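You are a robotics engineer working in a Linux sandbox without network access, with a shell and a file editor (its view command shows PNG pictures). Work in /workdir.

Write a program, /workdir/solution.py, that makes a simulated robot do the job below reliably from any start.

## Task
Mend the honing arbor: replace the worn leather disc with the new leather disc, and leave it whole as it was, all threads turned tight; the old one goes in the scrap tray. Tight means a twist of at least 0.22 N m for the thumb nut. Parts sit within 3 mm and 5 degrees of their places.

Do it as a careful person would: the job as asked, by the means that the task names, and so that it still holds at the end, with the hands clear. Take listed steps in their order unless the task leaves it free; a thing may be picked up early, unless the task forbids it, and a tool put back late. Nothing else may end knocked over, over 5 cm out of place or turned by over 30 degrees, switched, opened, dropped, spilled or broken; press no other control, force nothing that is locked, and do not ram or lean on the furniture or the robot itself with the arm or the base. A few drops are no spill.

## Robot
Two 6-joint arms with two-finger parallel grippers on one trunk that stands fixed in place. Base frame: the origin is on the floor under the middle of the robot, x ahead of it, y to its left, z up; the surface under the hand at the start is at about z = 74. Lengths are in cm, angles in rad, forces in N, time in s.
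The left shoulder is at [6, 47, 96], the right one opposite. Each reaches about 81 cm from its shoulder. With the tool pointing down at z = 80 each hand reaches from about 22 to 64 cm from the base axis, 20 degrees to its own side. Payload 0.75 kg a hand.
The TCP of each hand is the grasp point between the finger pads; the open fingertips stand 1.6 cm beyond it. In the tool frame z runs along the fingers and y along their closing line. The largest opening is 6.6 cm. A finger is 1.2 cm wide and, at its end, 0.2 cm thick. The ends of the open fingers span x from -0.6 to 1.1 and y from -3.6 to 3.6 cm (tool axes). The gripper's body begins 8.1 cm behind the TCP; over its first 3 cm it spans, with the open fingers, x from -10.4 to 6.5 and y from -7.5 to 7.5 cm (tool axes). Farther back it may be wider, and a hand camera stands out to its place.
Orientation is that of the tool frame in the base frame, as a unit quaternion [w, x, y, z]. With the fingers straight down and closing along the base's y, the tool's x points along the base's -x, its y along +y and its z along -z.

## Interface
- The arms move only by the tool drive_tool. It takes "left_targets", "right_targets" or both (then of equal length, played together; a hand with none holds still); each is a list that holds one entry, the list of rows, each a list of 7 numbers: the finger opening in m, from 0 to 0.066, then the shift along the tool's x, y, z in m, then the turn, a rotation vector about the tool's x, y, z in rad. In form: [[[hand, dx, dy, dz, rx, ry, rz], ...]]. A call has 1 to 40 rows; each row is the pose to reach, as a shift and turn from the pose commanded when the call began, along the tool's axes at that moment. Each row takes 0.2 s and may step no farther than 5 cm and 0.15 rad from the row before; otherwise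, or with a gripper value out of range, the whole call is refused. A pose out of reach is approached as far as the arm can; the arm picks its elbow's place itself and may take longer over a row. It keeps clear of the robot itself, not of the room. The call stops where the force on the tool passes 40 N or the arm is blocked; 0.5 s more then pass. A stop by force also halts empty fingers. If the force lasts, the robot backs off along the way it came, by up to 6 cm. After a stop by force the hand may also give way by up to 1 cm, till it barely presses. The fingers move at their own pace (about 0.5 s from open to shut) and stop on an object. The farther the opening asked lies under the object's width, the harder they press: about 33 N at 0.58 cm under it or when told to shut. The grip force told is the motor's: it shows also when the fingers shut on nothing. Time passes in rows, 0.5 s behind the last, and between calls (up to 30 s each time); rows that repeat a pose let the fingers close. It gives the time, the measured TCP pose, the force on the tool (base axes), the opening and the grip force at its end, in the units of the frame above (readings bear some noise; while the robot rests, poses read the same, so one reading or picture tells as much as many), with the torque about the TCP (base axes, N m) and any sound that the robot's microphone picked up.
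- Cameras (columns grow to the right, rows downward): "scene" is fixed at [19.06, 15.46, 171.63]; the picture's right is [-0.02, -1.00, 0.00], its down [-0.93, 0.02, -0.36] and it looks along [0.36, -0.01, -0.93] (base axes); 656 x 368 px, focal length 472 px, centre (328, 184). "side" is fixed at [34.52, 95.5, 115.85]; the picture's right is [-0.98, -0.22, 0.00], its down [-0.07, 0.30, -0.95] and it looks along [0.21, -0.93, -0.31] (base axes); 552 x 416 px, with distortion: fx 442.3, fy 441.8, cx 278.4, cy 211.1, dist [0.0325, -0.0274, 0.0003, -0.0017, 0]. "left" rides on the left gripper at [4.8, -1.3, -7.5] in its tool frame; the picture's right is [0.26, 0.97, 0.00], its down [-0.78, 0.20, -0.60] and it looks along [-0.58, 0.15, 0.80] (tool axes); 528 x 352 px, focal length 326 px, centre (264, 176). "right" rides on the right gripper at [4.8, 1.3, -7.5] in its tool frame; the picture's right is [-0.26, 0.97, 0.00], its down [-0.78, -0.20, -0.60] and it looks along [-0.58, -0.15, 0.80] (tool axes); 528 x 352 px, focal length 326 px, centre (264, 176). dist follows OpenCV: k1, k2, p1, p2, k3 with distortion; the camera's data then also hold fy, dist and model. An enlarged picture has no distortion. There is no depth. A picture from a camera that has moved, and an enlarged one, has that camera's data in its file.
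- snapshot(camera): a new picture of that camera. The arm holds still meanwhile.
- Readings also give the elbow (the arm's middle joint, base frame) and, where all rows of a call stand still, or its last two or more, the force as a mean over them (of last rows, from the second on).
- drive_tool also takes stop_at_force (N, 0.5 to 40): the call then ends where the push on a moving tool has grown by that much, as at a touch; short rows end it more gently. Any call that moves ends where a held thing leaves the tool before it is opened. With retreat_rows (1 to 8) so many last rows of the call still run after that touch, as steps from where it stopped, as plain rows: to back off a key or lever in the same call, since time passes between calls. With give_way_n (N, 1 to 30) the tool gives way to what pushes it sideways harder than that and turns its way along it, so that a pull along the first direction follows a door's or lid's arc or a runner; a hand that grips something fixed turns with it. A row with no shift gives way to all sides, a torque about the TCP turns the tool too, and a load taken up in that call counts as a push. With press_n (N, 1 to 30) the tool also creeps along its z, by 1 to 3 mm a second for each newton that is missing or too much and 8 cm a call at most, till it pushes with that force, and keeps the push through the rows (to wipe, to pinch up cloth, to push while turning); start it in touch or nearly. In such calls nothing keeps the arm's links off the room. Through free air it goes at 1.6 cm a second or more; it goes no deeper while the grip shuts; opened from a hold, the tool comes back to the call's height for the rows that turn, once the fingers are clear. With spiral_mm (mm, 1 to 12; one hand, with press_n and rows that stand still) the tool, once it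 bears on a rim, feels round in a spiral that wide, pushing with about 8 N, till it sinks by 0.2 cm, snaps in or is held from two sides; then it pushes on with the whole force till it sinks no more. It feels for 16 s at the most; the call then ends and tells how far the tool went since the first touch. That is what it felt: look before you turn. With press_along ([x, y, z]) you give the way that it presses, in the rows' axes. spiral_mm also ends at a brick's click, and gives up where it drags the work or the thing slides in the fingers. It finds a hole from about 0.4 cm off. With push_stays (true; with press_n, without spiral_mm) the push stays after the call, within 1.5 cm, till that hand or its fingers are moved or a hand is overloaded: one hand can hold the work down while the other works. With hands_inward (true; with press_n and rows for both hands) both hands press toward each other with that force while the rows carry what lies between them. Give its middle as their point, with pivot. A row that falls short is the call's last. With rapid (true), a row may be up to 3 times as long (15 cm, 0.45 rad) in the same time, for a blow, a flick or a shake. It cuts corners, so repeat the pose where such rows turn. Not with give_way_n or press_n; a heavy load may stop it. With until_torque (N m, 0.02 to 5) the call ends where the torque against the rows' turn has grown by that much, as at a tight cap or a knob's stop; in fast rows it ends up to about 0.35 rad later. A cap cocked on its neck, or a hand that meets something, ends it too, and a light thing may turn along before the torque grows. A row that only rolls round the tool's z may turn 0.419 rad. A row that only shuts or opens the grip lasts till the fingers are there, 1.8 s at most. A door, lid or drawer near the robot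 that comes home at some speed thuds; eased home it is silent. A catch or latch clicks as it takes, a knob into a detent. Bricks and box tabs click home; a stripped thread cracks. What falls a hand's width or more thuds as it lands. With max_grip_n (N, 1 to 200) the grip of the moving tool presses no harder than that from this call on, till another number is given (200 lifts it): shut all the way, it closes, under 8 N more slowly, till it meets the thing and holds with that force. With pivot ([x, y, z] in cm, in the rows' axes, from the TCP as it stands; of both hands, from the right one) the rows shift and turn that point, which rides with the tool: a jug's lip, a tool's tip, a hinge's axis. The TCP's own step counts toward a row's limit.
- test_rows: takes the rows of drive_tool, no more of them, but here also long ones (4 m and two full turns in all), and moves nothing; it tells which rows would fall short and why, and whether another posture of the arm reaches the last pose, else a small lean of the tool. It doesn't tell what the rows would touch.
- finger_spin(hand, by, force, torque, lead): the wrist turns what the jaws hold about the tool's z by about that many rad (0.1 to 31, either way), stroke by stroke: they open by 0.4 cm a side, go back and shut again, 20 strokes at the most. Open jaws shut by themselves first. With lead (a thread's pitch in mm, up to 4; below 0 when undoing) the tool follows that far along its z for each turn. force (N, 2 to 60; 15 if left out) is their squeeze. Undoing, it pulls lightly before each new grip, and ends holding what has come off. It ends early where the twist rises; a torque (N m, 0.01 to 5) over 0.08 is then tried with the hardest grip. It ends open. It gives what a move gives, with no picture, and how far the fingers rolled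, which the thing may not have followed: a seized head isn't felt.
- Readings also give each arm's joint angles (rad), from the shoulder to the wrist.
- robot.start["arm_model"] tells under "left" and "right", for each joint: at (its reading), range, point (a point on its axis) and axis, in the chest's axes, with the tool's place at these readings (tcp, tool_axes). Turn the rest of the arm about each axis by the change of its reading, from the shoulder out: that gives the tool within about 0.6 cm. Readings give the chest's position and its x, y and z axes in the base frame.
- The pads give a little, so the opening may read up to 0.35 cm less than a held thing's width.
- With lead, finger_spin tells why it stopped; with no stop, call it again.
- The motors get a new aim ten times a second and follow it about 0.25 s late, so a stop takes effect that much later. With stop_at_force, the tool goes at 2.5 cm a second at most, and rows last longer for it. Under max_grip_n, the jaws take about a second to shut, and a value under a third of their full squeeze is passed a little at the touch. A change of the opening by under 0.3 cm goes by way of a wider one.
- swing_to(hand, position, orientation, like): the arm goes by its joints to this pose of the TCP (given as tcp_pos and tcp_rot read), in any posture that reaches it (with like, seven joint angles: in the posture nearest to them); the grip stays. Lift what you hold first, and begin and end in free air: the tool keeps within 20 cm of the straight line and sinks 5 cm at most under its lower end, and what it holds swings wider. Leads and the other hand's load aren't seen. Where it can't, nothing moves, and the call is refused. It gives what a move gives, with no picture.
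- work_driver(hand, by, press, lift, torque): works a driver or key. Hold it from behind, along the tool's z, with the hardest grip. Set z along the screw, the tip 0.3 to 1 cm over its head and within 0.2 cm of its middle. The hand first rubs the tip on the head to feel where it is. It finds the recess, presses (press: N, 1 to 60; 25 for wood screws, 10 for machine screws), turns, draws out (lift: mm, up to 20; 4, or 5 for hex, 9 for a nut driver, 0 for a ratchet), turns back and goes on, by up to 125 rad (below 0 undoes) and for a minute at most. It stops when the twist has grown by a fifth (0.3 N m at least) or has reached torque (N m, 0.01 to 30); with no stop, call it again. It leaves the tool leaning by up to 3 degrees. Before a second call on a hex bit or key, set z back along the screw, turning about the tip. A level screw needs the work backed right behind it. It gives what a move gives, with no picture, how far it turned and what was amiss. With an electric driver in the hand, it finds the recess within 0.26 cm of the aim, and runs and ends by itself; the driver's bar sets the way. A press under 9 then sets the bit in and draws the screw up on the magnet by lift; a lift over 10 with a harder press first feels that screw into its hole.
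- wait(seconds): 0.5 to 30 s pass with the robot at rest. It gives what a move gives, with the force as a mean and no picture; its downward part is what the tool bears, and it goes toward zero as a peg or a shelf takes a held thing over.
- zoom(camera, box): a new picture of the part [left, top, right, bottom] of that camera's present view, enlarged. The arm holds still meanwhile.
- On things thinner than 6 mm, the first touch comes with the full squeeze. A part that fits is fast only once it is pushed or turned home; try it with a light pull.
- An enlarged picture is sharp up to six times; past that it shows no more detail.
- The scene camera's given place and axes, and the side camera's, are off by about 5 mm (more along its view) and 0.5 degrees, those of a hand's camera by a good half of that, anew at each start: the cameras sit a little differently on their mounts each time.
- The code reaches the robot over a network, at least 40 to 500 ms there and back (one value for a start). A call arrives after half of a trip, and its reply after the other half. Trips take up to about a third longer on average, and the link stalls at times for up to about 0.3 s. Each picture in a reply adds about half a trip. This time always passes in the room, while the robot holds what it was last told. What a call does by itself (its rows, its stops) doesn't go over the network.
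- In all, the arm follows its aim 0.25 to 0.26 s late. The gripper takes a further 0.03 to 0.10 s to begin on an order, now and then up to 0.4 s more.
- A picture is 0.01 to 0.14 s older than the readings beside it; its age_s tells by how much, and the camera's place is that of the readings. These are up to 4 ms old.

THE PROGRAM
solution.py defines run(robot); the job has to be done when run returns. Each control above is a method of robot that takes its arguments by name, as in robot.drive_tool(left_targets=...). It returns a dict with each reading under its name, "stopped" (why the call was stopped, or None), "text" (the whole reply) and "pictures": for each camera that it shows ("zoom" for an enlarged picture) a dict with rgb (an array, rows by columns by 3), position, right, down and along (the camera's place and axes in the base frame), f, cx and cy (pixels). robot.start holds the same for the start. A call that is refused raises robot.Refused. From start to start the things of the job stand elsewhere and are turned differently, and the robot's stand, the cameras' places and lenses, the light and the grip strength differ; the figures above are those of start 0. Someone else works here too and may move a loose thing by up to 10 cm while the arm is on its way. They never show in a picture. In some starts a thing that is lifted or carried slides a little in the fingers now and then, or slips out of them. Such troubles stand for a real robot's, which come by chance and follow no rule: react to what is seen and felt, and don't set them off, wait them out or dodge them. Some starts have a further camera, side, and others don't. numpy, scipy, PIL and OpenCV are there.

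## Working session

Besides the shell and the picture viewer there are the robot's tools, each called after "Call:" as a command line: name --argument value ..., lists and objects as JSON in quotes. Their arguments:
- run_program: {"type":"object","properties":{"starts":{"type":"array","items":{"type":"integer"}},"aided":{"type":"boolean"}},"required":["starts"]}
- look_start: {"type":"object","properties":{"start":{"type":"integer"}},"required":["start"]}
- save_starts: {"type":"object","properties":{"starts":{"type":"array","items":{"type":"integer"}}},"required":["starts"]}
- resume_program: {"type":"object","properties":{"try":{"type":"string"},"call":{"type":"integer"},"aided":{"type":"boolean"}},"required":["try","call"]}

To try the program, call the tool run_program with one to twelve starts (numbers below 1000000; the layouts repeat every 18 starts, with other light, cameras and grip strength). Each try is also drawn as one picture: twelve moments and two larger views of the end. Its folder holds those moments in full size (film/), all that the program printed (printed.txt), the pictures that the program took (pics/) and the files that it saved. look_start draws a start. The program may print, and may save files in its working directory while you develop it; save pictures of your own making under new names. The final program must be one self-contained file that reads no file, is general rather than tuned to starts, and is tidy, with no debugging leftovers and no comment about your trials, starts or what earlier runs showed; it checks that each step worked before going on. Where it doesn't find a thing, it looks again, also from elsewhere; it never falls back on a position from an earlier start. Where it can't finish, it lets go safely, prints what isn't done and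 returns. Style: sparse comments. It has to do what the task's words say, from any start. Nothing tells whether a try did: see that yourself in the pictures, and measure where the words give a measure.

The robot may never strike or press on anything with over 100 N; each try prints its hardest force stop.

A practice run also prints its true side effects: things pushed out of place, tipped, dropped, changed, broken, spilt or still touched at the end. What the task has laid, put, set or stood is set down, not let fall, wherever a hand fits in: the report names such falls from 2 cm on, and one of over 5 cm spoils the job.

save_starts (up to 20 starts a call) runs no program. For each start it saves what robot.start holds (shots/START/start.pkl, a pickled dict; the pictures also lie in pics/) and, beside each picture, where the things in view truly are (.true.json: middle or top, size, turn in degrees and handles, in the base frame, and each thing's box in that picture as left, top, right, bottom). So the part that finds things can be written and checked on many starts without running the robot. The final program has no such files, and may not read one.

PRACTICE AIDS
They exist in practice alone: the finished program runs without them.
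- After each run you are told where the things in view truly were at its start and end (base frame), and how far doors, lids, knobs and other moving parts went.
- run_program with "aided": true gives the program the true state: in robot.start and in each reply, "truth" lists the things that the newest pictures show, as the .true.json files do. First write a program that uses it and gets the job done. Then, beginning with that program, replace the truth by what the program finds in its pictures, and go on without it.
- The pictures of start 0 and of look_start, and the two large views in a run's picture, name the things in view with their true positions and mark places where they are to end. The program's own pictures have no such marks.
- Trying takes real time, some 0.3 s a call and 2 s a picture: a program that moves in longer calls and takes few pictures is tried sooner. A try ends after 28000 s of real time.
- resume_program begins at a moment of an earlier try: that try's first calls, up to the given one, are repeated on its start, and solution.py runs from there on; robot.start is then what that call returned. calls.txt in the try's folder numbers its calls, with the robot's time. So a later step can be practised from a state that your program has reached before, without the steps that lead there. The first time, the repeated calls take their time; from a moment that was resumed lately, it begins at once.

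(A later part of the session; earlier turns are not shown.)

```bash
cd /workdir; cat src/e_job.py
```

```text
# ---- The job

class Job:
    CRUISE = TABLE + 20.5
    STROKE = 2.9
    MOST_LEAN = 0.7
    LOOKOUTS = (0.7, 25), (1.1, 30), (0.2, 25), (0.3, 42), (0.9, 45), (0.6, 50), (-0.3, 30), (0.7, 15)

    def __init__(self, robot):
        self.robot = robot
        self.arms = [Arm(robot, "left"), Arm(robot, "right")]
        self.stack = [WORN, FELT, FLANGE, NUT]
        self.places = {}
        self.overviews = []
        self.tried_spots = []
        self.side_bias = np.zeros(3)
        self.rise = 0.0

    def steps(self):
        return ([("find the things", self.survey, ())]
                + [(f"take off the {part.name}", self.take_off, (part,)) for part in (NUT, FLANGE, FELT, WORN)]
                + [(f"put on the {part.name}", self.put_on, (part,)) for part in (NEW, FELT, FLANGE, NUT)]
                + [("tighten the thumb nut", self.tighten, ())]
                + [("lay the worn disc in the scrap tray", self.scrap, ())])

    def mend(self):
        steps = self.steps()
        for i, (_, step, arguments) in enumerate(steps):
            if not self.attempt(step, *arguments):
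                print("Not done:", "; ".join(name for name, _, _ in steps[i:]))
                break
        for arm in self.arms:
            if not self.attempt(self.withdraw, arm):
                print(f"Not done: clear the {arm.name} hand")

    def attempt(self, step, *arguments):
        for _ in range(6):
            try:
                step(*arguments)
                return True
            except (Trouble, self.robot.Refused) as trouble:
                print("Trouble:", trouble)
                for arm in self.arms:
                    if arm.part and arm.empty:
                        self.places[arm.part], arm.part = upright(flat(arm.position) + UP * TABLE), None
        return False

    # -- Going about

    def travel(self, arm, pose):
        self.withdraw(self.other(arm))
        self.cruise(arm, pose)

    def cruise(self, arm, pose):
        start = arm.pose
        corners = [end.shifted(UP * (self.CRUISE - end.p[2])) for end in (start, pose) if end.p[2] < self.CRUISE - 1.5]
        near = norm(flat(pose.p - start.p)) < 3 and norm(rotation_vector(pose.R @ start.R.T)) < 0.4
        arm.move(*([] if near else corners), pose)

    @staticmethod
    def lookout(arm, bearing, distance=25.0):
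        return arm.over(flat(arm.shoulder) + rotation(UP * -bearing * arm.side) @ [distance, 0, TABLE + 29])

    def withdraw(self, arm):
        if arm.part:
            self.park(arm)
        if not arm.empty:
            arm.grip(arm.width + 1.2)
        rest = self.lookout(arm, 0.3)
        if norm(arm.position - rest.p) > 3:
            self.cruise(arm, rest)

    def other(self, arm):
        return self.arms[arm is self.arms[0]]

    def nearest_arm(self, thing):
        return min(self.arms, key=lambda arm: norm(self.places[thing].p - arm.shoulder))

    def clearance(self, tool):
        """The least distance between the hand and the arbor."""
        points = tool.apply(HAND) - self.places[ARBOR].p
        return np.maximum(norm(points[:, :2]) - REEDED.radius, points[:, 2] - ARBOR.height).min()

    @staticmethod
    def backed_off(tool, by):
        """The tool drawn back so that its camera looks at where the fingers were."""
        tool = tool @ upright([2.5, 0, -by])
        return tool.shifted([max(TRUNK + 2 - tool.apply(HAND)[:, 0].min(), 0), 0, 0])

    def room(self, tool, part):
        """The least distance between the hand's low points and the other things on the table."""
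        points = tool.apply(HAND)
        pads = points[-2:] - self.places[ARBOR].p
        from_foot = np.maximum(norm(flat(pads)) - ARBOR.radius, pads[:, 2] - 2.6).min()
        return min(from_foot, self.gaps(points[points[:, 2] < TABLE + 5], part))

    def doubt(self, tool):
        """The share of the hand that is not in space seen to be empty."""
        points = tool.apply(HAND)
        return 1 - np.any([view.looks_flat(points) for view in self.overviews], axis=0).mean()

    # -- Looking

    def model(self, thing):
        return {ARBOR: arbor_model(self.stack, self.rise), TRAY: tray_model}.get(thing) or part_model(thing)

    def scene(self):
        view = View(self.robot.snapshot(camera="scene")["pictures"]["scene"])
        for arm in self.arms:
            arm.leave_out_of(view)
        return view

    def gaps(self, points, part):
        """How far the points are from the loose things other than that part; for the tray, from its wall."""
        gaps = [np.inf]
        for thing, place in self.places.items():
            if thing is TRAY:
                gaps += list(np.abs((np.abs(place.inverse().apply(points)[:, :2]) - [7.8, 6.3]).max(axis=1)))
            elif thing not in (part, ARBOR, *self.stack):
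                gaps += list(norm(flat(points - thing.spot(place))) - thing.radius)
        return min(gaps)

    def may_lie(self, thing, pose):
        """Whether a part can have got there: the place was free at first, and nothing else lies there."""
        if thing in (ARBOR, TRAY):
            return True
        points = thing.spot(pose) + circle(12) * thing.radius
        votes = sum(2.0 * view.looks_flat(points) - view.shows(view.pixels(points)) * 0.9 for view in self.overviews)
        was_free = np.mean(votes >= 0) > 0.55 or norm(flat(pose.p - self.places[ARBOR].p)) < ARBOR.radius + thing.radius
        return (was_free or (thing is NEW and pose.axis[2] > 0.93)) and self.gaps(thing.spot(pose)[None], thing) > 1

    def without_spindle(self, view):
        if ARBOR in self.places:
            view.cover(self.places[ARBOR].p + cylinder(3.1, REEDED.seat, ARBOR.height))
        return view

    def search(self, view, thing):
        if thing not in (ARBOR, TRAY):
            self.without_spindle(view)
        return view.search(thing, self.model(thing), partial(self.may_lie, thing))

    def recognise(self, view, part, guess):
        return self.without_spindle(view).recognise(part, guess, partial(self.may_lie, part))

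    def sights(self, arm):
        yield arm.view()
        yield self.scene()
        for hand in [arm] if arm.part else [arm, self.other(arm)]:
            for bearing, distance in self.LOOKOUTS:
                self.travel(hand, self.lookout(hand, bearing, distance))
                yield hand.view()
                if bearing < 0.25:
                    yield self.scene()

    def find(self, thing, arm, inspect):
        """Inspect a thing where it was last seen; if it is not there, wherever it seems to be."""
        def guesses():
            yield self.places.get(thing)
            for view in self.sights(arm):
                yield self.search(view, thing)

        for guess in guesses():
            seen = guess and inspect(guess)
            if seen:
                self.places[thing] = seen
                return seen
        raise Trouble(f"the {thing.name} is not to be found")

    def survey(self):
        for arm in self.arms:
            arm.view()
            arm.swing(arm.joints_for(self.lookout(arm, 0.8 if arm is self.arm else 0.3), arm.q))
        self.find(ARBOR, self.arm, lambda guess: guess)
        self.arm = self.nearest_arm(ARBOR)
        self.find(ARBOR, self.arm, self.level_on_arbor)
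        self.overviews = []
        for bearing in (1.2, 0.85, 0.45):
            self.travel(self.arm, self.lookout(self.arm, bearing))
            self.overviews.append(self.arm.view())
        self.overviews.append(self.scene())
        for thing in (NEW, TRAY):
            seen = best(self.search(view, thing) for view in self.overviews)
            if seen:
                self.places[thing] = seen
        self.find(ARBOR, self.arm, partial(self.arbor_from_side, height_play=1.5))

    def arbor_view(self, guess, back, aside, height):
        """A picture of the arbor from a place given relative to it."""
        arm = self.arm
        out = arm.outward(guess.p)
        p = guess.p - back * out + aside * arm.side * np.cross(out, UP) + height * UP
        self.travel(arm, Pose(p, self.over_arbor(guess).R))
        return arm.view()

    def level_on_arbor(self, guess):
        for tilt in (0.08, 0.02):
            guess = upright(flat(guess.p) + UP * TABLE)
            view = self.arbor_view(guess, 9, 0, 22)
            seen = view.locate(ARBOR, self.model(ARBOR), guess, 3, tilt)
            if not seen:
                return None
            guess = self.arm.level(view, seen)
        return guess

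    def arbor_from_side(self, guess, states=(), height_play=0.01):
        """Of several states of the stack, the one that fits best is adopted."""
        states = states or [(self.stack, self.rise)]
        models, height = [arbor_model(*state) for state in states], self.places[ARBOR].p[2] - self.side_bias[2]
        for _ in range(3):
            guess = Pose(flat(guess.p) + UP * height, guess.R)
            view = self.arbor_view(guess, -0.3, 8, 19.5)
            fits = [view.locate(ARBOR, model, guess, [1.5, 1.5, height_play], 0.02) for model in models]
            i = np.argmax([view.evidence(model, fit) for model, fit in zip(models, fits)])
            if not fits[i]:
                return None
            moved, guess = norm(flat(fits[i].p - guess.p)), righted(fits[i])
            if moved < 1 and guess.score > 0.68:
                self.stack, self.rise = states[i]
                return guess.shifted(self.side_bias)

    def arbor_from_above(self, guess):
        seen = self.arbor_view(guess, 0.5, 0, 18.7).locate(ARBOR, self.model(ARBOR), guess, 0.7, 0.02)
        return seen and righted(seen)

    def over_arbor(self, arbor, spare=0.3):
        return self.arm.within_reach(self.arm.over(arbor.p + UP * 18), spare)

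    def is_on_spindle(self, part):
        """Look whether the part is the top one on the spindle, and how far above its seat."""
        below = [other for other in self.stack if other.seat < part.seat]
        if part is NUT:
            rises = [self.rise] + [rise for rise in np.linspace(0, THREAD, 4) if abs(rise - self.rise) > 0.25]
        else:
            rises = [0.0, SPINDLE_STEP - part.seat]
        if self.arm.opening < OPEN:
            self.arm.grip(OPEN)
        states = [(below + [part], rise) for rise in rises] + [(below, 0.0)]
        self.find(ARBOR, self.arm, partial(self.arbor_from_side, states=states))
        return part in self.stack

    # -- Handling

    @staticmethod
    def grasp_pose(part, place, arm, lean=0.0, yaw=0.0):
        grip = part.grip
        if is_tipped(place):
            middle, place, grip = place.apply(UP * part.middle), part.flipped(place), FLANGE.grip
            if is_tipped(place):
                yaw += wrap(heading(place.axis) - heading(middle - arm.shoulder) - yaw, np.pi)
                R = arm.over(middle, lean, yaw).R
                return Pose(middle - R @ (TIP - 0.6 * UP), R)
        R = arm.over(place.p, lean, yaw, place.axis).R
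        tips = place.apply(UP * (grip - TIP[2] + 0.5 * abs(np.sin(lean))))
        return Pose(tips - R @ TIP + 0.3 * (R[:, 2] + place.axis), R)

    def arbor_lean(self, spare=0.3):
        return angle(self.over_arbor(self.places[ARBOR], spare).axis, -UP)

    def grasps(self, arm, part, place, wanted_lean):
        """The cost of each hand, lean and yaw that gets at the part. Leaning rights a part that is tipped."""
        leans = wanted_lean + np.array([0, 0.15, 0.3, 0.45, 0.6, -0.2, -0.4, -0.6])
        if is_tipped(place):
            leans = self.MOST_LEAN * np.array([1, 0.8, 0.5, 0, -0.5, -0.8, -1])
        costs = {}
        for hand, lean, yaw in product(self.arms, leans[leans < 0.75], np.arange(-2.5, 2.6, 0.5)):
            tool = self.grasp_pose(part, place, hand, lean, yaw)
            nearest, _, lowest = tool.apply(HAND[:-2]).min(axis=0)
            gap = min(self.clearance(tool), self.clearance(self.backed_off(tool, 5)),
                      lowest - TABLE, nearest - TRUNK, self.room(tool, part) + 0.7)
            strain = hand.strain(tool)
            if gap < 0.3 or strain > 1:
                continue
            if is_tipped(place):
                amiss = 6 * angle(part.facing(place, -tool.axis).axis, -tool.axis) + 0.5 * lean
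            else:
                amiss = 1.6 * abs(lean - wanted_lean) ** 0.5
            costs[hand, lean, yaw] = (amiss + 0.5 * abs(yaw) + 8 * strain + 5 * max(2 - gap, 0)
                                      + 5 * self.doubt(tool) + 10 * (hand is not arm))
        return costs

    @staticmethod
    def close_on(arm, part, place):
        arm.squeeze(part)
        arm.part, arm.hold = part, part.facing(arm.pose.inverse() @ place, -UP)
        arm.hold.p[1] -= arm.hold.apply(UP * part.height / 2)[1]

    def pick_up(self, arm, part, wanted_lean):
        """Lift a part that lies loose, with the other hand if this one does not get at it; gives the hand."""
        choice = None

        def inspect(guess):
            nonlocal choice
            for loyalty in (0, 0, 3, 8, 20):
                costs = self.grasps(arm, part, guess, wanted_lean)
                if not costs:
                    return None
                choice = min(costs, key=lambda each: costs[each] - loyalty * (each == choice))
                seen = self.close_look(choice[0], part, guess, self.grasp_pose(part, guess, *choice))
                if not seen or (norm(part.spot(seen) - part.spot(guess)) < 1
                                and angle(part.facing(seen, guess.axis).axis, guess.axis) < 0.1):
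                    return seen
                guess = seen

        place = self.find(part, arm, inspect)
        if place.score < 0.85:
            del self.places[part]  # a doubtful sighting gets one try
        hand, grasp = choice[0], self.grasp_pose(part, place, *choice)
        hand.move(grasp.shifted(2.2 * (-grasp.axis if is_tipped(place) else place.axis)), grasp, speed=4)
        hand.trim(grasp.apply(TIP), across=0.2, height=0.2)
        if not hand.view().locate(part, part_model(part), place, 0.4, 0.1):
            raise Trouble(f"the {part.name} is not between the fingers")
        self.close_on(hand, part, place)
        hand.move(hand.pose.shifted(UP * 3), speed=8)
        hand.view()
        return hand

    def close_look(self, arm, part, guess, grasp):
        self.travel(arm, self.backed_off(grasp, 5))
        if arm.opening < OPEN:
            arm.grip(OPEN)
        view = arm.view()
        seen = self.recognise(view, part, guess)
        if seen and not arm.levelled and angle(seen.axis, UP) < 0.15:
            seen = arm.level(view, seen)
        return righted(seen, part.height) if seen and angle(seen.axis, UP) < 0.08 else seen

    def fetch(self, arm, part, wanted_lean=0.0):
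        """Get a part into this hand, right side up; on the way it may have to be set down."""
        for _ in range(6):
            hand = self.pick_up(arm, part, wanted_lean)
            if hand is arm and not is_tipped(hand.held):
                return
            self.park(hand)
        raise Trouble(f"the {part.name} does not come to lie flat and in reach")

    def holding_at(self, arm, p):
        """The tool's pose that has the held part resting at p, as upright as the hand can hold it."""
        R = arm.over(p).R
        R = aligning(R @ arm.hold.axis, UP, self.MOST_LEAN) @ R
        yaw = np.clip(6 * (0.25 - arm.posture(Pose(p - R @ arm.hold.p, R)).droop), 0, 1.5)
        R = rotation(UP * yaw * arm.side) @ R
        R = arm.within_reach(Pose(p - R @ arm.hold.p, R)).R
        return arm.part.resting(p, R @ arm.hold.R) @ arm.hold.inverse()

    def let_go(self, arm):
        self.places[arm.part], arm.part = arm.held if is_tipped(arm.held) else righted(arm.held, 0), None
        arm.grip(OPEN)

    def set_down(self, arm, p):
        part, down = arm.part, self.holding_at(arm, p)
        arm.move(down.shifted(UP), down.shifted(UP * -0.2), speed=4)
        if arm.position[2] > down.p[2] + 1.6:
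            raise Trouble(f"something is in the way of the {part.name}")
        self.let_go(arm)
        clear = arm.pose.shifted(UP * 4)
        arm.move(clear, self.backed_off(clear, 1), speed=10)
        self.places[part] = self.recognise(arm.view(), part, self.places[part]) or self.places[part]

    def free_spots(self, arm):
        """Places for the held part, the best first. A part for the other hand goes where both reach it."""
        goal = np.array([34, 24 * arm.side * (arm is self.arm and arm.part is not WORN), TABLE])
        spots = table_grid(1.5)
        distance = norm(flat(spots - arm.shoulder))
        spots = spots[(spots[:, 0] > 25) & (norm(flat(spots)) > 30) & (distance > 28) & (distance < 58)]
        for thing, place in self.places.items():
            if thing is not arm.part and thing not in self.stack:
                spots = spots[norm(spots - thing.spot(place)) > thing.radius + 5.5]

        def cost(spot):
            tool, patch = self.holding_at(arm, spot), spot + np.vstack([circle(16) * 5.5, circle(8) * 3])
            bare = np.any([view.bare(patch) for view in self.overviews], axis=0)
            return (norm(spot - goal) + 2 * max(31 - spot[0], 0) + 50 * (not bare.all()) - 50 * bare.mean()
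                    + 60 * self.doubt(tool) + 50 * max(4 - self.clearance(tool), 2 - self.room(tool, arm.part), 0)
                    + 50 * angle((tool @ arm.hold).axis, UP) + 20 * arm.strain(tool))

        return sorted(spots, key=cost)

    def park(self, arm):
        """Set the held part down on a free piece of the table; after a failed try, on another one."""
        for spot in self.free_spots(arm)[:150]:
            if all(norm(spot - other) > 6 for other in self.tried_spots):
                self.travel(arm, self.holding_at(arm, spot + UP * 5))
                view, points = arm.view(), spot + np.vstack([circle(24) * r for r in (2, 3.5, 5)])
                self.tried_spots.append(spot)
                if view.bare(points).sum() >= view.shows(view.pixels(points)).sum() - 3:
                    self.set_down(arm, spot)
                    break
        self.tried_spots = []
        if arm.part:
            raise Trouble(f"there is no free place for the {arm.part.name}")

    # -- At the spindle

    def reach_round(self, part):
        """Bring the open fingers round the top part; gives its pose, and the hand's place at its seat."""
        arm = self.arm
        from_side = self.places[ARBOR].p - self.side_bias
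        arbor = self.find(ARBOR, arm, self.arbor_from_above)
        if norm(arbor.p - from_side) < 0.7:
            self.side_bias = arbor.p - from_side
        seat = arbor @ upright(UP * part.seat)
        home = self.grasp_pose(part, seat, arm, self.arbor_lean())
        if part is NUT:
            R = arm.within_reach(arm.over(seat.p + UP * 3), 0.15).R
            home, arm.opening = Pose(seat.p + UP * 1.1 - R[:, 2] * (part.grip - 1.1), R), 4.8
        grasp = home.shifted(UP * self.rise)
        arm.move(grasp.shifted(UP * (part.height + 0.3)), grasp, speed=4)
        arm.trim(grasp.apply(TIP), across=0.1)
        return seat.shifted(UP * self.rise), home.p

    def take_off(self, part):
        arm = self.arm
        if arm.part is None:
            if not self.is_on_spindle(part):
                self.fetch(arm, part)
            elif part is NUT:
                self.unscrew()
            else:
                self.close_on(arm, part, self.reach_round(part)[0])
        self.lift_off(part)
        self.park(arm)

    def lift_off(self, part):
        """Draw the held part up off the spindle; if the arbor comes along, go back down and let go."""
        arm, arbor, start = self.arm, self.places[ARBOR], self.arm.pose
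        below = [other for other in self.stack if other is not part]
        to_top = arbor.apply(UP * SPINDLE_TOP) - arm.held.p
        if norm(to_top[:2]) < 1.5 and to_top[2] > -0.8:
            arm.move(start.shifted(UP * (to_top[2] + 1.7)), speed=4)
            view, model = arm.view(), arbor_model(below, 0.0)
            seen = best(view.locate(ARBOR, model, arbor.shifted(UP * z), [0.7, 0.7, 2], 0.03) for z in (0, 1))
            if arm.held.p[2] < (seen or arbor).p[2] + SPINDLE_TOP:
                arm.move(start, speed=4)
                self.let_go(arm)
                raise Trouble(f"the {part.name} does not come off the spindle")
        self.stack, self.rise = below, 0.0

    def wind_back(self, angle, station):
        self.arm.roll_to(angle, opening=4.8)
        self.arm.trim(station + UP * 0.85 * self.rise, np.zeros(3), across=0.15, height=0.25)

    def turn_nut(self, angle, step=0.41, **options):
        """Roll the wrist to that angle with the nut in the fingers; true if the twist ended it."""
        arm, before = self.arm, self.arm.roll
        stopped = arm.roll_to(angle, step, **options)
        self.rise = np.clip(self.rise + LEAD * (before - arm.roll), 0, THREAD)
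        if stopped and "torque" not in stopped:
            if arm.empty:
                arm.move(arm.pose.shifted(UP * 3), speed=4)
            arm.grip(OPEN)
            raise Trouble(f"turning the nut {stopped}")
        return bool(stopped)

    def unscrew(self):
        """Undo the nut stroke by stroke, a little past the end of its thread, and keep it in the fingers."""
        arm = self.arm
        place, station = self.reach_round(NUT)
        loose = place.shifted(UP * (THREAD - self.rise))
        arm.squeeze(NUT)
        while self.rise + LEAD * (arm.roll - 1) < THREAD:
            self.turn_nut(-self.STROKE)
            self.wind_back(self.STROKE, station)
            arm.squeeze(NUT)
        self.turn_nut(0)
        arm.part, arm.hold = NUT, arm.pose.inverse() @ loose

    def holds_well(self):
        """Whether the part is deep enough in the fingers, and at an angle at which it can go on the spindle."""
        arm = self.arm
        top = arm.hold.apply(UP * arm.part.height)
        tool = self.holding_at(arm, self.places[ARBOR].apply(UP * SPINDLE_TOP))
        return (top[2] < TIP[2] - 0.45 and abs(top[0] - TIP[0]) < 0.8
                and angle(tool.axis, -UP) < 0.35 and angle((tool @ arm.hold).axis, UP) < 0.06)

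    def put_on(self, part):
        arm, place = self.arm, self.places.get(part)
        if arm.part or not place or norm(flat(place.p - self.places[ARBOR].p)) > 5 or not self.is_on_spindle(part):
            self.bring_to_spindle(part)
        elif part is NUT or not self.rise:
            return
        else:
            self.close_on(arm, part, self.reach_round(part)[0])
        if part is NUT:
            self.rise = THREAD
        else:
            self.slide_down(self.places[ARBOR].p[2] + part.seat)
        self.let_go(arm)
        if not self.is_on_spindle(part) or (part is not NUT and self.rise):
            raise Trouble(f"the {part.name} is not in its place")

    def bring_to_spindle(self, part):
        # Small moves are unsure near full stretch; leaning the hand keeps the elbow bent.
        arm, lean = self.arm, np.clip(0.22, self.arbor_lean(), self.arbor_lean(2.8))
        if arm.part is None:
            self.fetch(arm, part, lean)
        for _ in range(4):
            if self.holds_well():
                arbor = self.find(ARBOR, arm, self.arbor_from_side)
                if self.holds_well() and self.thread_on(arbor.apply(UP * SPINDLE_TOP) + 0.12 * arm.outward(arbor.p)):
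                    return
            self.park(arm)
            self.fetch(arm, part, lean)
        raise Trouble(f"the {part.name} does not stay put in the fingers")

    def slide_down(self, seat):
        """Lower the held part to that height. Where it catches on the step under the thread, wiggle or shift it."""
        arm, step = self.arm, self.places[ARBOR].p[2] + SPINDLE_STEP
        for turn in range(8):
            arm.move(arm.pose.shifted(UP * (step - 1.2 - arm.held.p[2])), speed=3)
            if arm.held.p[2] < step - 0.5:
                break
            way = rotation(UP * 2.4 * (turn // 2)) @ -arm.outward(arm.position)
            if turn % 2:
                arm.move(arm.pose.shifted(0.5 * UP + 0.15 * way), speed=3)
            else:
                arm.wiggle(0.6 * way)
        if seat + 0.3 < arm.held.p[2] < step - 0.5:
            arm.move(arm.pose.shifted(UP * (seat - 0.3 - arm.held.p[2])), speed=3)

    def dip(self, aim, below):
        """Lower the held part at the aim, till it rests or is below that height; gives where it got to."""
        arm = self.arm
        for _ in range(3):
            hover = self.holding_at(arm, aim + UP * 0.6)
            if angle(hover.axis, arm.pose.axis) > 0.08:
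                arm.move(hover, speed=3)
            lever, hold = arm.leverage(arm.hold.p)[:, 1], arm.hold
            arm.trim(aim + 0.5 * lever / lever[2], hold.p, across=0.04, height=0.2)
            arm.view()
            if not self.holds_well():
                return None
            if norm(arm.hold.p - hold.p) < 0.06:
                break
        reached = []
        for push in (0.35, 0.75):
            arm.rise(below - push - arm.held.p[2], free=False)
            reached.append(arm.held.p)
            if arm.held.p[2] < below:
                break
        return min(reached, key=lambda p: p[2])

    def thread_on(self, top):
        """Get the held part's bore over the spindle's tip; false if the part needs a new grip first."""
        arm = self.arm
        arm.move(self.holding_at(arm, top + UP * 2), self.holding_at(arm, top + UP * 0.6), speed=6)
        sunk = top[2] - 0.65
        if arm.part is NUT:
            # The nut sinks only a little, so first feel the height at which it rests on the tip.
            reached = self.dip(top + 0.55 * flat(arm.pose.R[:, 1]), sunk)
            if reached is None:
                return False
            top = top + UP * np.clip(reached[2] - top[2], -0.12, 0.08)
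            sunk = top[2] - 0.34
            arm.rise(0.6)
        offsets = np.vstack([np.zeros(3)] + [circle(6 * i) * 0.08 * i for i in range(1, 8)])
        odds = 1 / (1 + (norm(offsets) / 0.2) ** 2) ** 2
        for _ in range(16):
            reached = self.dip(top + offsets[odds.argmax()], sunk)
            if reached is None or reached[2] < sunk:
                return reached is not None
            odds[odds.argmax()] *= 0.7
            odds *= 1 - 0.9 * np.exp(-(norm(flat(top + offsets - reached)) / 0.16) ** 4)
            arm.rise(0.6)
        raise Trouble(f"the {arm.part.name} does not go over the spindle")

    def tighten(self):
        arm = self.arm
        if NUT not in self.stack:
            self.put_on(NUT)
        _, station = self.reach_round(NUT)
        tight = False
        for _ in range(10):
            arm.squeeze(NUT)
            free_run = min(arm.roll + self.rise / LEAD - 2, self.STROKE)
            bears = free_run > arm.roll and self.turn_nut(free_run, until_torque=0.15)
            if not bears and free_run < self.STROKE:
                bears = self.turn_nut(self.STROKE, 0.15, until_torque=0.15)
            if bears:
                if arm.roll > self.STROKE - 0.8:
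                    self.wind_back(0, station)
                    arm.squeeze(NUT)
                tight = self.snug()
                if tight:
                    break
            self.wind_back(-self.STROKE, station)
        if not self.is_on_spindle(NUT) or not tight or self.rise > 0.25:
            raise Trouble("the thumb nut is not down and tight")

    def snug(self):
        """Turn on in small steps till the twist passes the one asked for, with a margin for the wrist's friction."""
        arm = self.arm
        for _ in range(16):
            self.turn_nut(arm.roll_sense * arm.aim[5] + 0.05)
            if arm.twist > TIGHT + 0.18:
                break
        return arm.twist > TIGHT + 0.08

    # -- The scrap

    @staticmethod
    def over_tray(arm, tray):
        return arm.within_reach(arm.over(tray.p + UP * 4), 1)

    def tray_from_above(self, arm, guess):
        """From close by or, if the held disc hides too much of the tray there, from farther back."""
        offsets = np.vstack([np.zeros(3), circle(6) * 2.5, circle(12) * 5])
        for back in (4.5, 4.5, 18.5, 18.5):
            guess = Pose(flat(guess.p) + UP * TABLE, guess.R)
            pose = self.over_tray(arm, guess) @ upright([back, -2 * arm.side, -6.5])
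            self.travel(arm, Pose(flat(pose.p) + UP * (TABLE + 10.5), pose.R))
            view, play = arm.view(), [1.5, 1.5, 0.035 * back]
            seen = best(view.locate(TRAY, tray_model, guess.shifted(by), play, 0.015) for by in offsets)
            if seen:
                moved, guess = norm(flat(seen.p - guess.p)), righted(seen, TRAY.height)
                if moved < 1 and guess.score > 0.7:
                    return guess

    def scrap(self):
        if TRAY not in self.places:
            self.find(TRAY, self.other(self.arm), lambda guess: guess)
        arm = self.nearest_arm(TRAY)
        if arm.part is None:
            self.fetch(arm, WORN, min(angle(self.over_tray(arm, self.places[TRAY]).axis, -UP), 0.6))
        tray = self.find(TRAY, arm, partial(self.tray_from_above, arm))
        floor = flat(tray.p) + UP * (TABLE + 0.4)
        arm.move(self.holding_at(arm, floor + UP * 6))
        self.set_down(arm, floor)
        tray = self.find(TRAY, arm, partial(self.tray_from_above, arm))
        disc = arm.view().locate(WORN, part_model(WORN), tray.shifted(UP * 0.4), 3, 0.05)
        if not disc or np.any(np.abs(tray.inverse().apply(disc.p)) > [5.5, 4, 2]):
            raise Trouble("the worn disc is not seen in the tray")


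def run(robot):
    Job(robot).mend()
```

```bash
cd /workdir; ls runs/041_start8033 | head; ./nt 041_start8033 50 330 'nudge|withdraw|search.*None|trim' 170 | head -120
```

```text
calls.txt
film
film.png
log.pkl
notes.pkl
notes.txt
pics
printed.txt
solution.py
[50 106s] loc nut [46.98 15.95 90.35] tilt [-1.4 1. ] s 0.90 | true
[50 106s] loc arbor [46.89 15.98 74.06] tilt [0.4 -0.3] s 0.83 | true
[50 106s] loc arbor [46.89 15.98 74.07] tilt [0.4 -0.3] s 0.82 | true
[50 106s] == park left
[51 110s] move l [30.5 17. 81.1] err [0.04 -0.11 0.06] lean 1 q [-0.07 0.85 0.08]
[52 110s] loc nut [30.5 16.9 79.03] tilt [-0.4 0.2] s 0.90 | true
[52 110s] == set_down left
[53 113s] move l [30.5 17. 76. ] err [0.02 -0.08 0.17] lean 2 q [-0.08 0.72 0.09]
[54 114s] grip 6.600 6.600
[55 117s] move l [28.9 18.8 81.2] err [0.06 -0.03 0.06] lean 2 q [-0.07 0.82 0.08]
[56 117s] recognise nut [30.32 16.79 73.99] tilt [0.3 1.6] s 1.00 | true
[56 117s] == take_off flange
[57 121s] move l [42.4 9.3 93.5] err [0.06 0.02 -0.11] lean 0 q [-0.06 1.45 0.18]
[58 121s] loc arbor [47.36 15.73 73.97] tilt [0.2 -0.7] s 0.92 | true
[58 121s] loc arbor [47.28 15.68 73.97] tilt [-1.9 -2.2] s 0.69 | true
[58 121s] loc arbor [47.38 15.74 73.97] tilt [0.2 -0.7] s 0.77 | true
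[58 121s] on_spindle flange True 0.000
[59 124s] move l [46.6 16.2 92.7] err [0. 0.08 0.02] lean 0 q [-0.06 1.39 0.03]
[60 124s] loc arbor [46.89 15.97 74.02] tilt [0.4 -0.3] s 0.94 | true
[61 126s] move l [47.2 15.7 88.4] err [0.02 0.07 -0. ] lean 0 q [-0.06 1.29 0.04]
[62 128s] grip 2.500 3.590
[63 130s] move l [47.2 15.8 92.6] err [-0.09 0.06 -0.18] lean 0 q [-0.06 1.41 0.03]
[64 130s] loc flange [47. 15.96 90.39] tilt [0.2 -0.9] s 1.00 | true
[64 130s] loc arbor [46.91 15.99 74.06] tilt [0.4 -0.4] s 0.65 | true
[64 130s] loc arbor [46.91 15.99 74.06] tilt [0.4 -0.4] s 0.66 | true
[64 130s] == park left
[65 134s] STOP drive_tool stopped in row 11 (left hand): the held thing left the tool; the commanded pose is now the measured one
[65 134s] PRINT Trouble: the left arm stopped in row 11 (left hand): the held thing left the tool; the commanded pose is now the measured one
[65 134s] == take_off flange
[66 135s] grip 6.600 6.600
[68 139s] move l [42.4 9.3 93.5] err [0. 0.08 -0.13] lean 0 q [-0.06 1.46 0.18]
[69 139s] loc arbor [47.39 15.75 73.97] tilt [0.2 -0.6] s 0.65 | true
[69 139s] loc arbor None | true
[69 139s] loc arbor [47.39 15.76 73.97] tilt [0.2 -0.7] s 0.99 | true
[69 139s] on_spindle flange False 0.000
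[69 139s] == pick_up left flange
[69 139s] grasps 73 l(0.00 0.0)0.2 l(0.00 0.5)0.4
[70 143s] move l [32.9 33.2 81. ] err [0.18 0.03 0.14] lean 0 q [-0.1 0.67 0.11]
[71 143s] recognise flange None | true
[73 143s] search flange [53.46 -1.35 74.83] tilt [-4. -33.1] s 0.80 | true
[73 143s] grasps 45 r(0.00 -1.5)10.8 r(-0.20 1.0)11.4
[74 149s] move l [29.9 39.6 103. ] err [-0.03 0.06 0.2 ] lean 0 q [-0.06 1.46 0.05]
[75 154s] move r [51.3 -4.1 81.3] err [0.11 -0.09 -0.13] lean 35 q [0.65 0.79 0.96]
[76 154s] recognise flange None | true
[77 159s] move r [29.9 -39.6 103. ] err [0.01 0.04 0.03] lean 0 q [-0. 1.46 0.01]
[78 161s] move l [25.1 30.9 103. ] err [-0.03 0.05 0.07] lean 0 q [-0.06 1.46 0.05]
[80 165s] move l [19.6 20.3 103. ] err [0.02 0.01 0.02] lean 0 q [-0.06 1.44 0.04]
[81 165s] search flange [41.05 -11.38 75.11] tilt [18.7 19.8] s 0.86 | true
[81 165s] grasps 58 l(0.60 1.0)2.3 l(-0.60 -2.5)5.4
[82 171s] move l [37.5 -9.2 81.2] err [-0.03 0.06 -0.19] lean 25 q [-0.19 0.8 1.27]
[83 171s] recognise flange None | true
[84 176s] move l [30.5 42. 103. ] err [-0.09 0.05 0.15] lean 0 q [-0.06 1.46 0.05]
[87 182s] move l [46.1 34.6 103. ] err [-0.09 0.1 -0.05] lean 0 q [-0.06 1.52 0.03]
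[89 186s] move l [34. 11.8 103. ] err [0.02 0.08 0. ] lean 0 q [-0.06 1.57 0.02]
[91 189s] move l [47.3 18.8 103. ] err [-0.07 0.04 -0.15] lean 0 q [-0.06 1.7 0.02]
[93 193s] move l [34.7 55.9 103. ] err [0.03 0.01 0.28] lean 1 q [-0.06 1.45 0.04]
[95 193s] search flange [43.42 -3.68 74.85] tilt [18.5 -27.5] s 0.78 | true
[95 193s] grasps 52 r(-0.20 1.0)11.6 r(0.00 1.0)12.0
[96 198s] move l [29.9 39.6 103. ] err [-0.14 0.04 0.21] lean 0 q [-0.05 1.46 0.05]
[97 204s] move r [46. -8. 80.4] err [0.13 -0.11 -0.31] lean 24 q [0.44 1.31 -1.38]
[98 204s] recognise flange None | true
[99 210s] move r [29.9 -39.6 103. ] err [0.09 0.03 0.03] lean 0 q [-0.01 1.46 0.01]
[100 212s] move l [17.5 37.3 103. ] err [-0.06 0.04 0.27] lean 1 q [-0.06 1.58 0.08]
[102 216s] move l [29.9 39.6 103. ] err [-0.08 0.01 0.02] lean 0 q [-0.06 1.46 0.05]
[103 218s] move r [25.1 -30.9 103. ] err [-0. -0.01 0.06] lean 0 q [-0. 1.46 0. ]
[105 222s] move r [19.6 -20.3 103. ] err [0.07 -0.08 0.04] lean 0 q [-0. 1.45 0. ]
[106 222s] search flange [29.67 19.94 73.87] tilt [0. 0.] s 0.91 | true
[106 222s] grasps 47 l(0.00 0.0)0.3 l(0.00 -0.5)0.3
[107 226s] move r [29.9 -39.6 103. ] err [0.01 -0.02 -0.01] lean 0 q [-0. 1.46 0. ]
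[108 229s] move l [28.2 21.6 80.9] err [0.07 -0.13 0.17] lean 0 q [-0.09 0.72 0.1 ]
[109 229s] recognise flange None | true
[110 233s] move l [29.9 39.6 103. ] err [-0.09 -0. 0.23] lean 0 q [-0.06 1.46 0.05]
[111 235s] move r [30.5 -42. 103. ] err [-0.12 0.09 -0.02] lean 0 q [-0. 1.47 0. ]
[113 235s] search flange [43.7 -3.43 74.84] tilt [16.9 -30.2] s 0.85 | true
[113 235s] grasps 50 r(0.00 1.0)11.7 r(-0.20 1.0)11.8
[114 243s] move r [46.2 -8.9 79.1] err [0.1 -0.15 -0.04] lean 37 q [0.71 1.16 -1.64]
[115 243s] recognise flange None | true
[116 250s] move r [46.1 -34.6 103. ] err [0.02 -0.02 -0.03] lean 0 q [-0. 1.53 0.01]
[118 253s] move r [34. -11.8 103. ] err [0.04 -0.02 -0.14] lean 0 q [0. 1.58 -0. ]
[119 253s] search flange [42.11 -10.08 74.62] tilt [34. -0.8] s 0.79 | true
[119 253s] grasps 33 r(0.15 0.0)12.0 r(0.45 0.5)12.4
[120 258s] move r [44.3 -12.5 81.3] err [0.03 -0.04 -0.34] lean 31 q [0.39 1.69 -0.2 ]
[121 258s] recognise flange None | true
[122 262s] move r [47.3 -18.8 103. ] err [0.07 0.07 -0.48] lean 1 q [-0. 1.71 0.01]
[124 266s] move r [34.7 -55.9 103. ] err [-0. 0.1 -0.07] lean 0 q [-0. 1.45 0. ]
[127 272s] move r [17.5 -37.3 103. ] err [-0.08 0.08 0.07] lean 0 q [0. 1.58 0.01]
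[128 272s] PRINT Trouble: the flange is not to be found
[128 272s] == take_off flange
[129 275s] move r [29.9 -39.6 103. ] err [-0.07 0.05 0.11] lean 0 q [-0. 1.46 0.01]
[130 279s] move l [42.4 9.4 93.5] err [-0.05 0.09 -0.04] lean 0 q [-0.06 1.46 0.18]
[131 279s] loc arbor [47.36 15.75 73.97] tilt [-0.3 -0.9] s 0.61 | true
[131 279s] loc arbor None | true
[131 279s] loc arbor [47.37 15.76 73.97] tilt [0.2 -0.7] s 0.98 | true
[131 279s] on_spindle flange False 0.000
[131 279s] == pick_up left flange
[131 279s] grasps 73 l(0.00 0.0)0.2 l(0.00 0.5)0.4
[132 283s] move l [32.9 33.2 81. ] err [0.16 -0.08 0.2 ] lean 0 q [-0.1 0.68 0.12]
[133 283s] recognise flange None | true
[136 289s] move l [25.1 30.9 103. ] err [-0.2 0.06 0.07] lean 0 q [-0.06 1.46 0.06]
[138 292s] move l [19.6 20.3 103. ] err [-0.01 0.05 0.03] lean 0 q [-0.06 1.45 0.04]
[139 292s] search flange [41.15 -10.62 76.03] tilt [53.7 -19.2] s 0.79 | true
[139 292s] grasps 99 l(-0.70 -1.0)9.4 l(-0.70 -1.5)9.7
[140 301s] move l [39.6 -10.1 82.2] err [-0.08 0.15 -0.08] lean 40 q [-0.75 0.88 -1.91]
[141 301s] recognise flange None | true
[142 310s] move l [30.5 42. 103. ] err [0.09 -0.02 0.19] lean 1 q [-0.06 1.46 0.05]
[145 315s] move l [46.1 34.6 103. ] err [-0.03 -0.08 -0.04] lean 0 q [-0.06 1.53 0.03]
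[147 319s] move l [34. 11.8 103. ] err [0.01 0.12 0.04] lean 0 q [-0.06 1.58 0.02]
[149 322s] move l [47.3 18.8 103. ] err [-0.08 0.02 0.03] lean 0 q [-0.06 1.7 0.02]
[151 327s] move l [34.7 55.9 103. ] err [-0.01 -0.04 0.18] lean 1 q [-0.06 1.44 0.05]
[154 333s] move l [17.5 37.3 103. ] err [-0.07 0.06 0.24] lean 1 q [-0.05 1.58 0.08]
[156 336s] move l [29.9 39.6 103. ] err [-0.11 0.07 -0.02] lean 0 q [-0.06 1.46 0.05]
[157 339s] move r [25.1 -30.9 103. ] err [-0.04 0.01 0.04] lean 0 q [-0. 1.46 0. ]
[159 342s] move r [19.6 -20.3 103. ] err [0.07 -0.06 0.04] lean 0 q [-0. 1.45 0. ]
[160 342s] search flange [29.65 20.04 73.81] tilt [0. 0.] s 0.90 | true
[160 342s] grasps 47 l(0.00 0.0)0.3 l(0.00 -0.5)0.3
[161 346s] move r [29.9 -39.6 103. ] err [-0.07 -0.02 0.07] lean 0 q [-0. 1.46 0. ]
[162 350s] move l [28.2 21.7 80.8] err [-0.04 -0.08 0. ] lean 0 q [-0.09 0.72 0.1 ]
[163 350s] recognise flange None | true
[164 354s] move l [29.9 39.6 103. ] err [-0.15 0.04 0.15] lean 1 q [-0.06 1.46 0.05]
[165 356s] move r [30.5 -42. 103. ] err [-0.05 0.05 0.09] lean 0 q [-0. 1.46 0.01]
```

```bash
cd /workdir; cat src/d_arm.py
```

```text
# ---- Arms

Posture = namedtuple("Posture", "spare bend droop roll")


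class Arm:
    JOINTS = [0, 1, 3, 4, 5, 6]
    STRETCH = 59.6
    SLACK = np.array([0.5, 1.5, 1.0, 0.7, 0.7, 2.0]) / 1000
    # A joint comes to rest behind its aim, by about this much going down and going up.
    LAGS = np.array([[-2, -40, -13, -2.5, -3, -4], [2, -5, 0, 2.5, 4, 4]]) / 1000

    def __init__(self, robot, name):
        self.robot, self.name, self.side = robot, name, 1 if name == "left" else -1
        start = robot.start
        model = start["arm_model"][name]
        self.zero, self.limits, self.axes, self.points = (
            np.array(model[key])[self.JOINTS] for key in ("at", "range", "axis", "point"))
        self.points += start["chest position"]
        self.axes = unit(self.axes)
        self.shoulder = self.points[1]
        u, _, v = np.linalg.svd(np.array(model["tool_axes"]).T)
        self.home = Pose(np.array(start[name + "_tcp_pos"]), u @ v)
        self.hand_length = norm(self.points[4] - self.home.p)
        self.roll_sense = np.sign(self.axes[5] @ self.home.axis)
        self.skew, self.levelled = np.eye(3), False
        self.opening, self.part, self.hold = OPEN, None, None
        self.take_in(start)
        self.lags = self.LAGS.copy()
        self.aim, self.astray = self.resting_aim(self.q), True

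        self.given_mount = Pose(np.array([4.82, -1.275 * self.side, -7.49]), rotation(UP * -0.2588 * self.side)
                                @ rotation([0, -0.6394, 0]) @ rotation(UP * np.pi / 2))
        self.mount = Pose(self.given_mount.p, self.given_mount.R)
        self.camera_bias = self.home.p - (View(start["pictures"][name]).camera @ self.given_mount.inverse()).p

    def take_in(self, reply):
        self.position = np.array(reply[self.name + "_tcp_pos"])
        self.elbow = np.array(reply[self.name + "_elbow"])
        self.width = reply[self.name + "_gripper_width"]
        self.moment = np.array(reply[self.name + "_moment"])
        q = np.array(reply[self.name + "_joint angles"])[self.JOINTS]
        pose, jacobian = self.forward(q)
        j = jacobian[:3]
        self.q = q + j.T @ np.linalg.solve(j @ j.T + 10 * np.eye(3), self.position - pose.p)

    def forward(self, q):
        link, axes, points = upright([0, 0, 0]), [], []
        for axis, point, turn in zip(self.axes, self.points, q - self.zero):
            axes.append(link.R @ axis)
            points.append(link.apply(point))
            R = rotation(axis * turn)
            link = link @ Pose(point - R @ point, R)
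        tool = link @ self.home
        return tool, np.vstack([np.cross(axes, tool.p - np.array(points)).T, np.array(axes).T])

    def joints_for(self, pose, q):
        R = self.skew_at(pose.p).T @ pose.R
        for _ in range(30):
            now, jacobian = self.forward(q)
            error = np.r_[pose.p - now.p, rotation_vector(R @ now.R.T)]
            if norm(error) < 1e-4:
                break
            step = np.linalg.lstsq(jacobian, error, rcond=1e-6)[0]
            q = q + step * min(1, 0.3 / np.abs(step).max())
            q[2] = max(q[2], 0.27)
        if norm(error[:3]) > 1 or np.any(q < self.limits[:, 0]) or np.any(q > self.limits[:, 1]):
            raise Trouble(f"a pose is out of the {self.name} arm's reach")
        return q

    def skew_at(self, p):
        """Turns the tool's axes as they are read into the true ones."""
        swivel = rotation(UP * heading(p - self.shoulder))
        return swivel @ self.skew @ swivel.T

    def level(self, view, seen):
        """Correct the skew by a thing that stands upright; gives its corrected pose."""
        turn, swivel = aligning(seen.axis, UP), rotation(UP * heading(view.tool.p - self.shoulder))
        self.skew, self.levelled = swivel.T @ turn @ swivel @ self.skew, True
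        return Pose(view.tool.p + turn @ (seen.p - view.tool.p), turn @ seen.R)

    @property
    def pose(self):
        return Pose(self.position, self.skew_at(self.position) @ self.forward(self.q)[0].R)

    @property
    def held(self):
        return self.pose @ self.hold

    @property
    def empty(self):
        return self.width < self.opening + 0.2

    @property
    def roll(self):
        return self.roll_sense * self.q[5]

    @property
    def twist(self):
        return -self.moment @ self.forward(self.q)[0].axis

    def outward(self, p):
        return unit(flat(p - self.shoulder))

    def yaw(self, pose):
        """The hand's heading, counted so that no turn between two of them passes the wrist's end stop."""
        bearing = heading(pose.p - self.shoulder)
        return bearing + wrap(heading(np.cross(pose.R[:, 1], UP)) - bearing)

    def posture(self, pose):
        """The reach left over, and the wrist's bend, downward part of that and roll."""
        R = self.skew_at(pose.p).T @ pose.R
        wrist = pose.p - self.hand_length * R[:, 2] - self.shoulder
        across = unit(np.cross(UP, wrist))
        forearm = rotation(across * np.arccos(min(norm(wrist) / (self.STRETCH + 1), 1))) @ unit(wrist)
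        hinge = np.cross(forearm, R[:, 2])
        return Posture(self.STRETCH - norm(wrist), angle(forearm, R[:, 2]), hinge @ across, angle(hinge, R[:, 1]))

    def strain(self, pose):
        """From 0 for an easy pose to 1 at the arm's limits; the wrist cannot go through straight."""
        spare, bend, droop, roll = self.posture(pose)
        return max((0.5 - spare) / 1.5, (bend - 1.75) / 0.25, (0.25 - droop) / 0.15, (roll - 2.5) / 0.3, 0)

    def over(self, p, lean=0.0, yaw=0.0, axis=UP):
        """The tool pointing down an axis, its camera toward the shoulder, leaning about the closing line."""
        R = aligning(UP, axis) @ rotation(UP * (heading(p - self.shoulder) + yaw))
        return Pose(np.array(p, float), R @ rotation([0, -lean, 0]) @ DOWN)

    def within_reach(self, pose, spare=0.0):
        """The pose leaning outward as far as the arm needs."""
        for _ in range(8):
            posture = self.posture(pose)
            lean = max((spare - posture.spare) / self.hand_length, (posture.bend - 2.05) / 2)
            if lean <= 0:
                break
            pose = Pose(pose.p, rotation(np.cross(self.outward(pose.p), UP) * min(lean, 0.12)) @ pose.R)
        return pose

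    def drive(self, rows, aim, **options):
        """Rows are opening, shift and turn; aim is where they end, in joint angles."""
        rows = [[float(x) for x in (*np.array(row[:4]) / 100, *row[4:])] for row in rows]
        reply = self.robot.drive_tool(**{self.name + "_targets": [rows]}, **options)
        self.take_in(reply)
        self.aim = self.q if reply["stopped"] else aim
        self.astray |= bool(reply["stopped"]) or "out of reach" in reply["text"]
        return reply["stopped"]

    def follow(self, aims):
        path = [self.aim]
        for aim in aims:
            step = self.forward(path[-1])[0].inverse() @ self.forward(aim)[0]
            n = int(max(norm(step.p) / 4.7, norm(rotation_vector(step.R)) / 0.14)) + 1
            path += list(np.linspace(path[-1], aim, n + 1)[1:])
        for first in range(1, len(path), 40):
            batch, origin = path[first:first + 40], self.forward(self.aim)[0].inverse()
            steps = [origin @ self.forward(aim)[0] for aim in batch]
            stopped = self.drive([[self.opening, *step.p, *rotation_vector(step.R)] for step in steps], batch[-1])
            if stopped:
                raise Trouble(f"the {self.name} arm {stopped}")

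    @staticmethod
    def load(q):
        """The shoulder's lag grows with the arm's outreach."""
        return np.array([1, 0.35 + 0.65 * (np.sin(q[1] + 0.2) + np.sin(q[1] + q[2])) / 1.7, 1, 1, 1, 1])

    def leading_aim(self, q, way):
        return q + np.where(way > 0, self.lags[1], self.lags[0]) * self.load(q)

    def resting_aim(self, q):
        return q + self.lags.mean(axis=0) * self.load(q)

    def swing(self, aim):
        """Rows count from the commanded pose, which only a swing makes exactly known."""
        pose = self.forward(aim)[0]
        x, y, z, w = Rotation.from_matrix(pose.R).as_quat().tolist()
        with suppress(self.robot.Refused):
            self.take_in(self.robot.swing_to(hand=self.name, position=pose.p.tolist(), orientation=[w, x, y, z],
                                             like=np.insert(aim, 2, 0).tolist()))
            self.aim, self.astray = aim, False

    def regain_aim(self):
        if self.astray:
            self.swing(self.resting_aim(self.q))

    def move(self, *poses, speed=20.0):
        """Go through the poses in straight lines, leading each joint by its lag."""
        self.regain_aim()
        path, last = [], self.pose
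        for pose in poses:
            spin = UP * (self.yaw(pose) - self.yaw(last))
            turn = rotation_vector(rotation(-spin) @ pose.R @ last.R.T)
            n = int(max(norm(pose.p - last.p) / (0.2 * speed), norm(turn + spin) / 0.11)) + 1
            shares = np.arange(1, n + 1) / n
            if pose is poses[-1] and speed > 4:
                shares = np.r_[shares[:-1], 1 - 0.4 / n, 1 - 0.1 / n, 1]
            for s in shares:
                path.append(Pose(last.p + (pose.p - last.p) * s, rotation(spin * s) @ rotation(turn * s) @ last.R))
            last = pose
        q, reached, aims, way = self.q, self.q, [], np.zeros(6)
        for pose in path:
            q = self.joints_for(self.within_reach(pose), q)
            moves = np.abs(q - reached) > np.where((q - reached) * way > 0, 0, self.SLACK)
            way, reached = np.where(moves, np.sign(q - reached), way), np.where(moves, q, reached)
            aims.append(np.where(way, self.leading_aim(reached, way), self.resting_aim(reached)))
        self.follow(aims + aims[-1:] * 2 + [self.resting_aim(q)])

    def nudge(self, step, free=True):
        """Turn single joints a little; friction holds the others."""
        self.regain_aim()
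        goal, moves = self.q + step, np.abs(step) > self.SLACK
        lead = np.where(moves, self.leading_aim(goal, step), self.aim)
        ramp = [lead - moves * step * s for s in np.linspace(1, 0, int(np.abs(step).max() / 0.008) + 2)[1:]]
        self.follow(ramp + [lead] * 2 + [np.where(moves, self.resting_aim(goal), self.aim)])
        for i in np.flatnonzero(moves & free):
            self.lags[int(step[i] > 0), i] += 0.6 * np.clip(goal[i] - self.q[i], -0.008, 0.008)
        leeway = np.array([0, 0.015, 0, 0.006, 0.006, 0])
        self.lags = np.clip(self.lags, self.LAGS - leeway, self.LAGS + leeway)

    def leverage(self, point):
        """How each joint shifts a point that rides with the tool."""
        jacobian = self.forward(self.q)[1]
        return jacobian[:3] + np.cross(jacobian[3:].T, self.pose.R @ point).T

    def trim(self, goal, point=TIP, across=0.08, height=0.15):
        """Bring a point of the tool to the goal, by shoulder and wrist alone if it is near."""
        R = self.pose.R
        for tries in range(14):
            error = goal - self.pose.apply(point)
            allowed = np.minimum(np.array([height, across, across]) * 1.3 ** max(tries - 4, 0), 0.5)
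            wrong = np.array([abs(error[2])] + [norm(error[:2])] * 2) > allowed
            if not wrong.any():
                return
            if norm(error[:2]) > 0.6 or abs(error[2]) > 1.2:
                self.move(Pose(goal - R @ point, R), speed=3)
                continue
            joints, step = np.array([1, 3, 4])[wrong], np.zeros(6)
            step[joints] = np.linalg.lstsq(self.leverage(point)[:, joints], error, rcond=None)[0]
            self.nudge(step)
        self.astray, self.lags = True, self.LAGS.copy()
        raise Trouble(f"the {self.name} hand does not get to its place")

    def rise(self, by, free=True):
        self.nudge(np.eye(6)[1] * by / self.leverage(TIP)[2, 1], free)

    def wiggle(self, shift):
        step = np.zeros(6)
        step[3:5] = np.linalg.solve(self.leverage(TIP)[:2, 3:5], shift[:2])
        self.follow([self.aim + step * np.sin(phase) for phase in np.linspace(0, 2 * np.pi, 13)[1:]])

    def roll_to(self, angle, step=0.41, opening=None, **options):
        by = angle - self.roll_sense * self.aim[5]
        turns = np.linspace(0, by, min(int(abs(by) / step), 37) + 2)
        if opening is None:
            turns = turns[1:]
        else:
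            self.opening = opening
        rows = [[self.opening, 0, 0, 0, 0, 0, turn] for turn in turns]
        return self.drive(rows, np.r_[self.aim[:5], self.roll_sense * angle], **options)

    def grip(self, opening, **options):
        self.opening = min(opening, OPEN)
        self.drive([[self.opening] + [0.0] * 6] * 2, self.aim, **options)

    def squeeze(self, part):
        """Grip with full force, yet not so far as to catch the spindle should the part slip out."""
        self.grip(2 * part.radius - 1.3, max_grip_n=200)
        if not -0.7 < self.width - 2 * part.radius < 0.12:
            self.grip(OPEN)
            raise Trouble(f"the fingers missed the {part.name}")

    def view(self):
        """A picture of the hand's camera, placed where the camera truly is."""
        view = View(self.robot.snapshot(camera=self.name)["pictures"][self.name])
        tool = (view.camera @ self.given_mount.inverse()).shifted(self.camera_bias)
        view.tool = Pose(tool.p, self.skew_at(tool.p) @ tool.R)
        if self.mount.score < 0.95 and self.width > OPEN - 0.2:
            self.find_mount(view)
        view.camera = view.tool @ self.mount
        for side in (-1, 1):
            lines = finger_lines(self.width, side)[::2]
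            view.cover(view.tool.apply(np.array([start + s * way for start, way, _ in lines for s in (0, 7)])))
        if self.part:
            self.check_hold(view)
        return view

    def leave_out_of(self, view):
        ball, wrist = 6 * np.vstack([circle(8), UP, -UP]), self.pose.apply(-UP * self.hand_length)
        view.cover(np.vstack([self.shoulder + ball, self.elbow + ball]))
        view.cover(np.vstack([wrist + ball, self.elbow + 1.5 * ball]))
        view.cover(np.vstack([wrist + ball, self.pose.apply(HAND), self.pose.apply(TIP)]))

    def find_mount(self, view):
        view, fingers = copy(view), finger_model(self.width)
        view.camera = self.given_mount
        guesses = [view.slide(fingers, upright(UP * depth), 1.3) for depth in np.linspace(-1.2, 1.2, 7)]
        seen = best(view.fit(fingers, guess, [0.4] * 3 + [0.005] * 3, (12, 8, 5, 3, 2)) for guess in ranked(guesses))
        if seen.score > max(self.mount.score, 0.7):
            self.mount = seen.inverse() @ self.given_mount
            self.mount.score = seen.score

    def check_hold(self, view):
        """Measure how the held part sits in the fingers, and leave it out of the view."""
        part, model, guess = self.part, part_model(self.part), view.tool @ self.hold
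        if self.empty:
            raise Trouble(f"the {part.name} has left the fingers")
        seen = view.locate(part, model, guess, 0.2, 0.06)
        if seen is None or seen.score < 0.75:
            seen = best([seen, view.locate(part, model, guess, 0.7, 0.25)])
        if seen:
            self.hold = view.tool.inverse() @ seen
        self.hold.score = seen.score if seen else 0
        view.cover((view.tool @ self.hold).apply(cylinder(part.radius, 0, part.height)))
```

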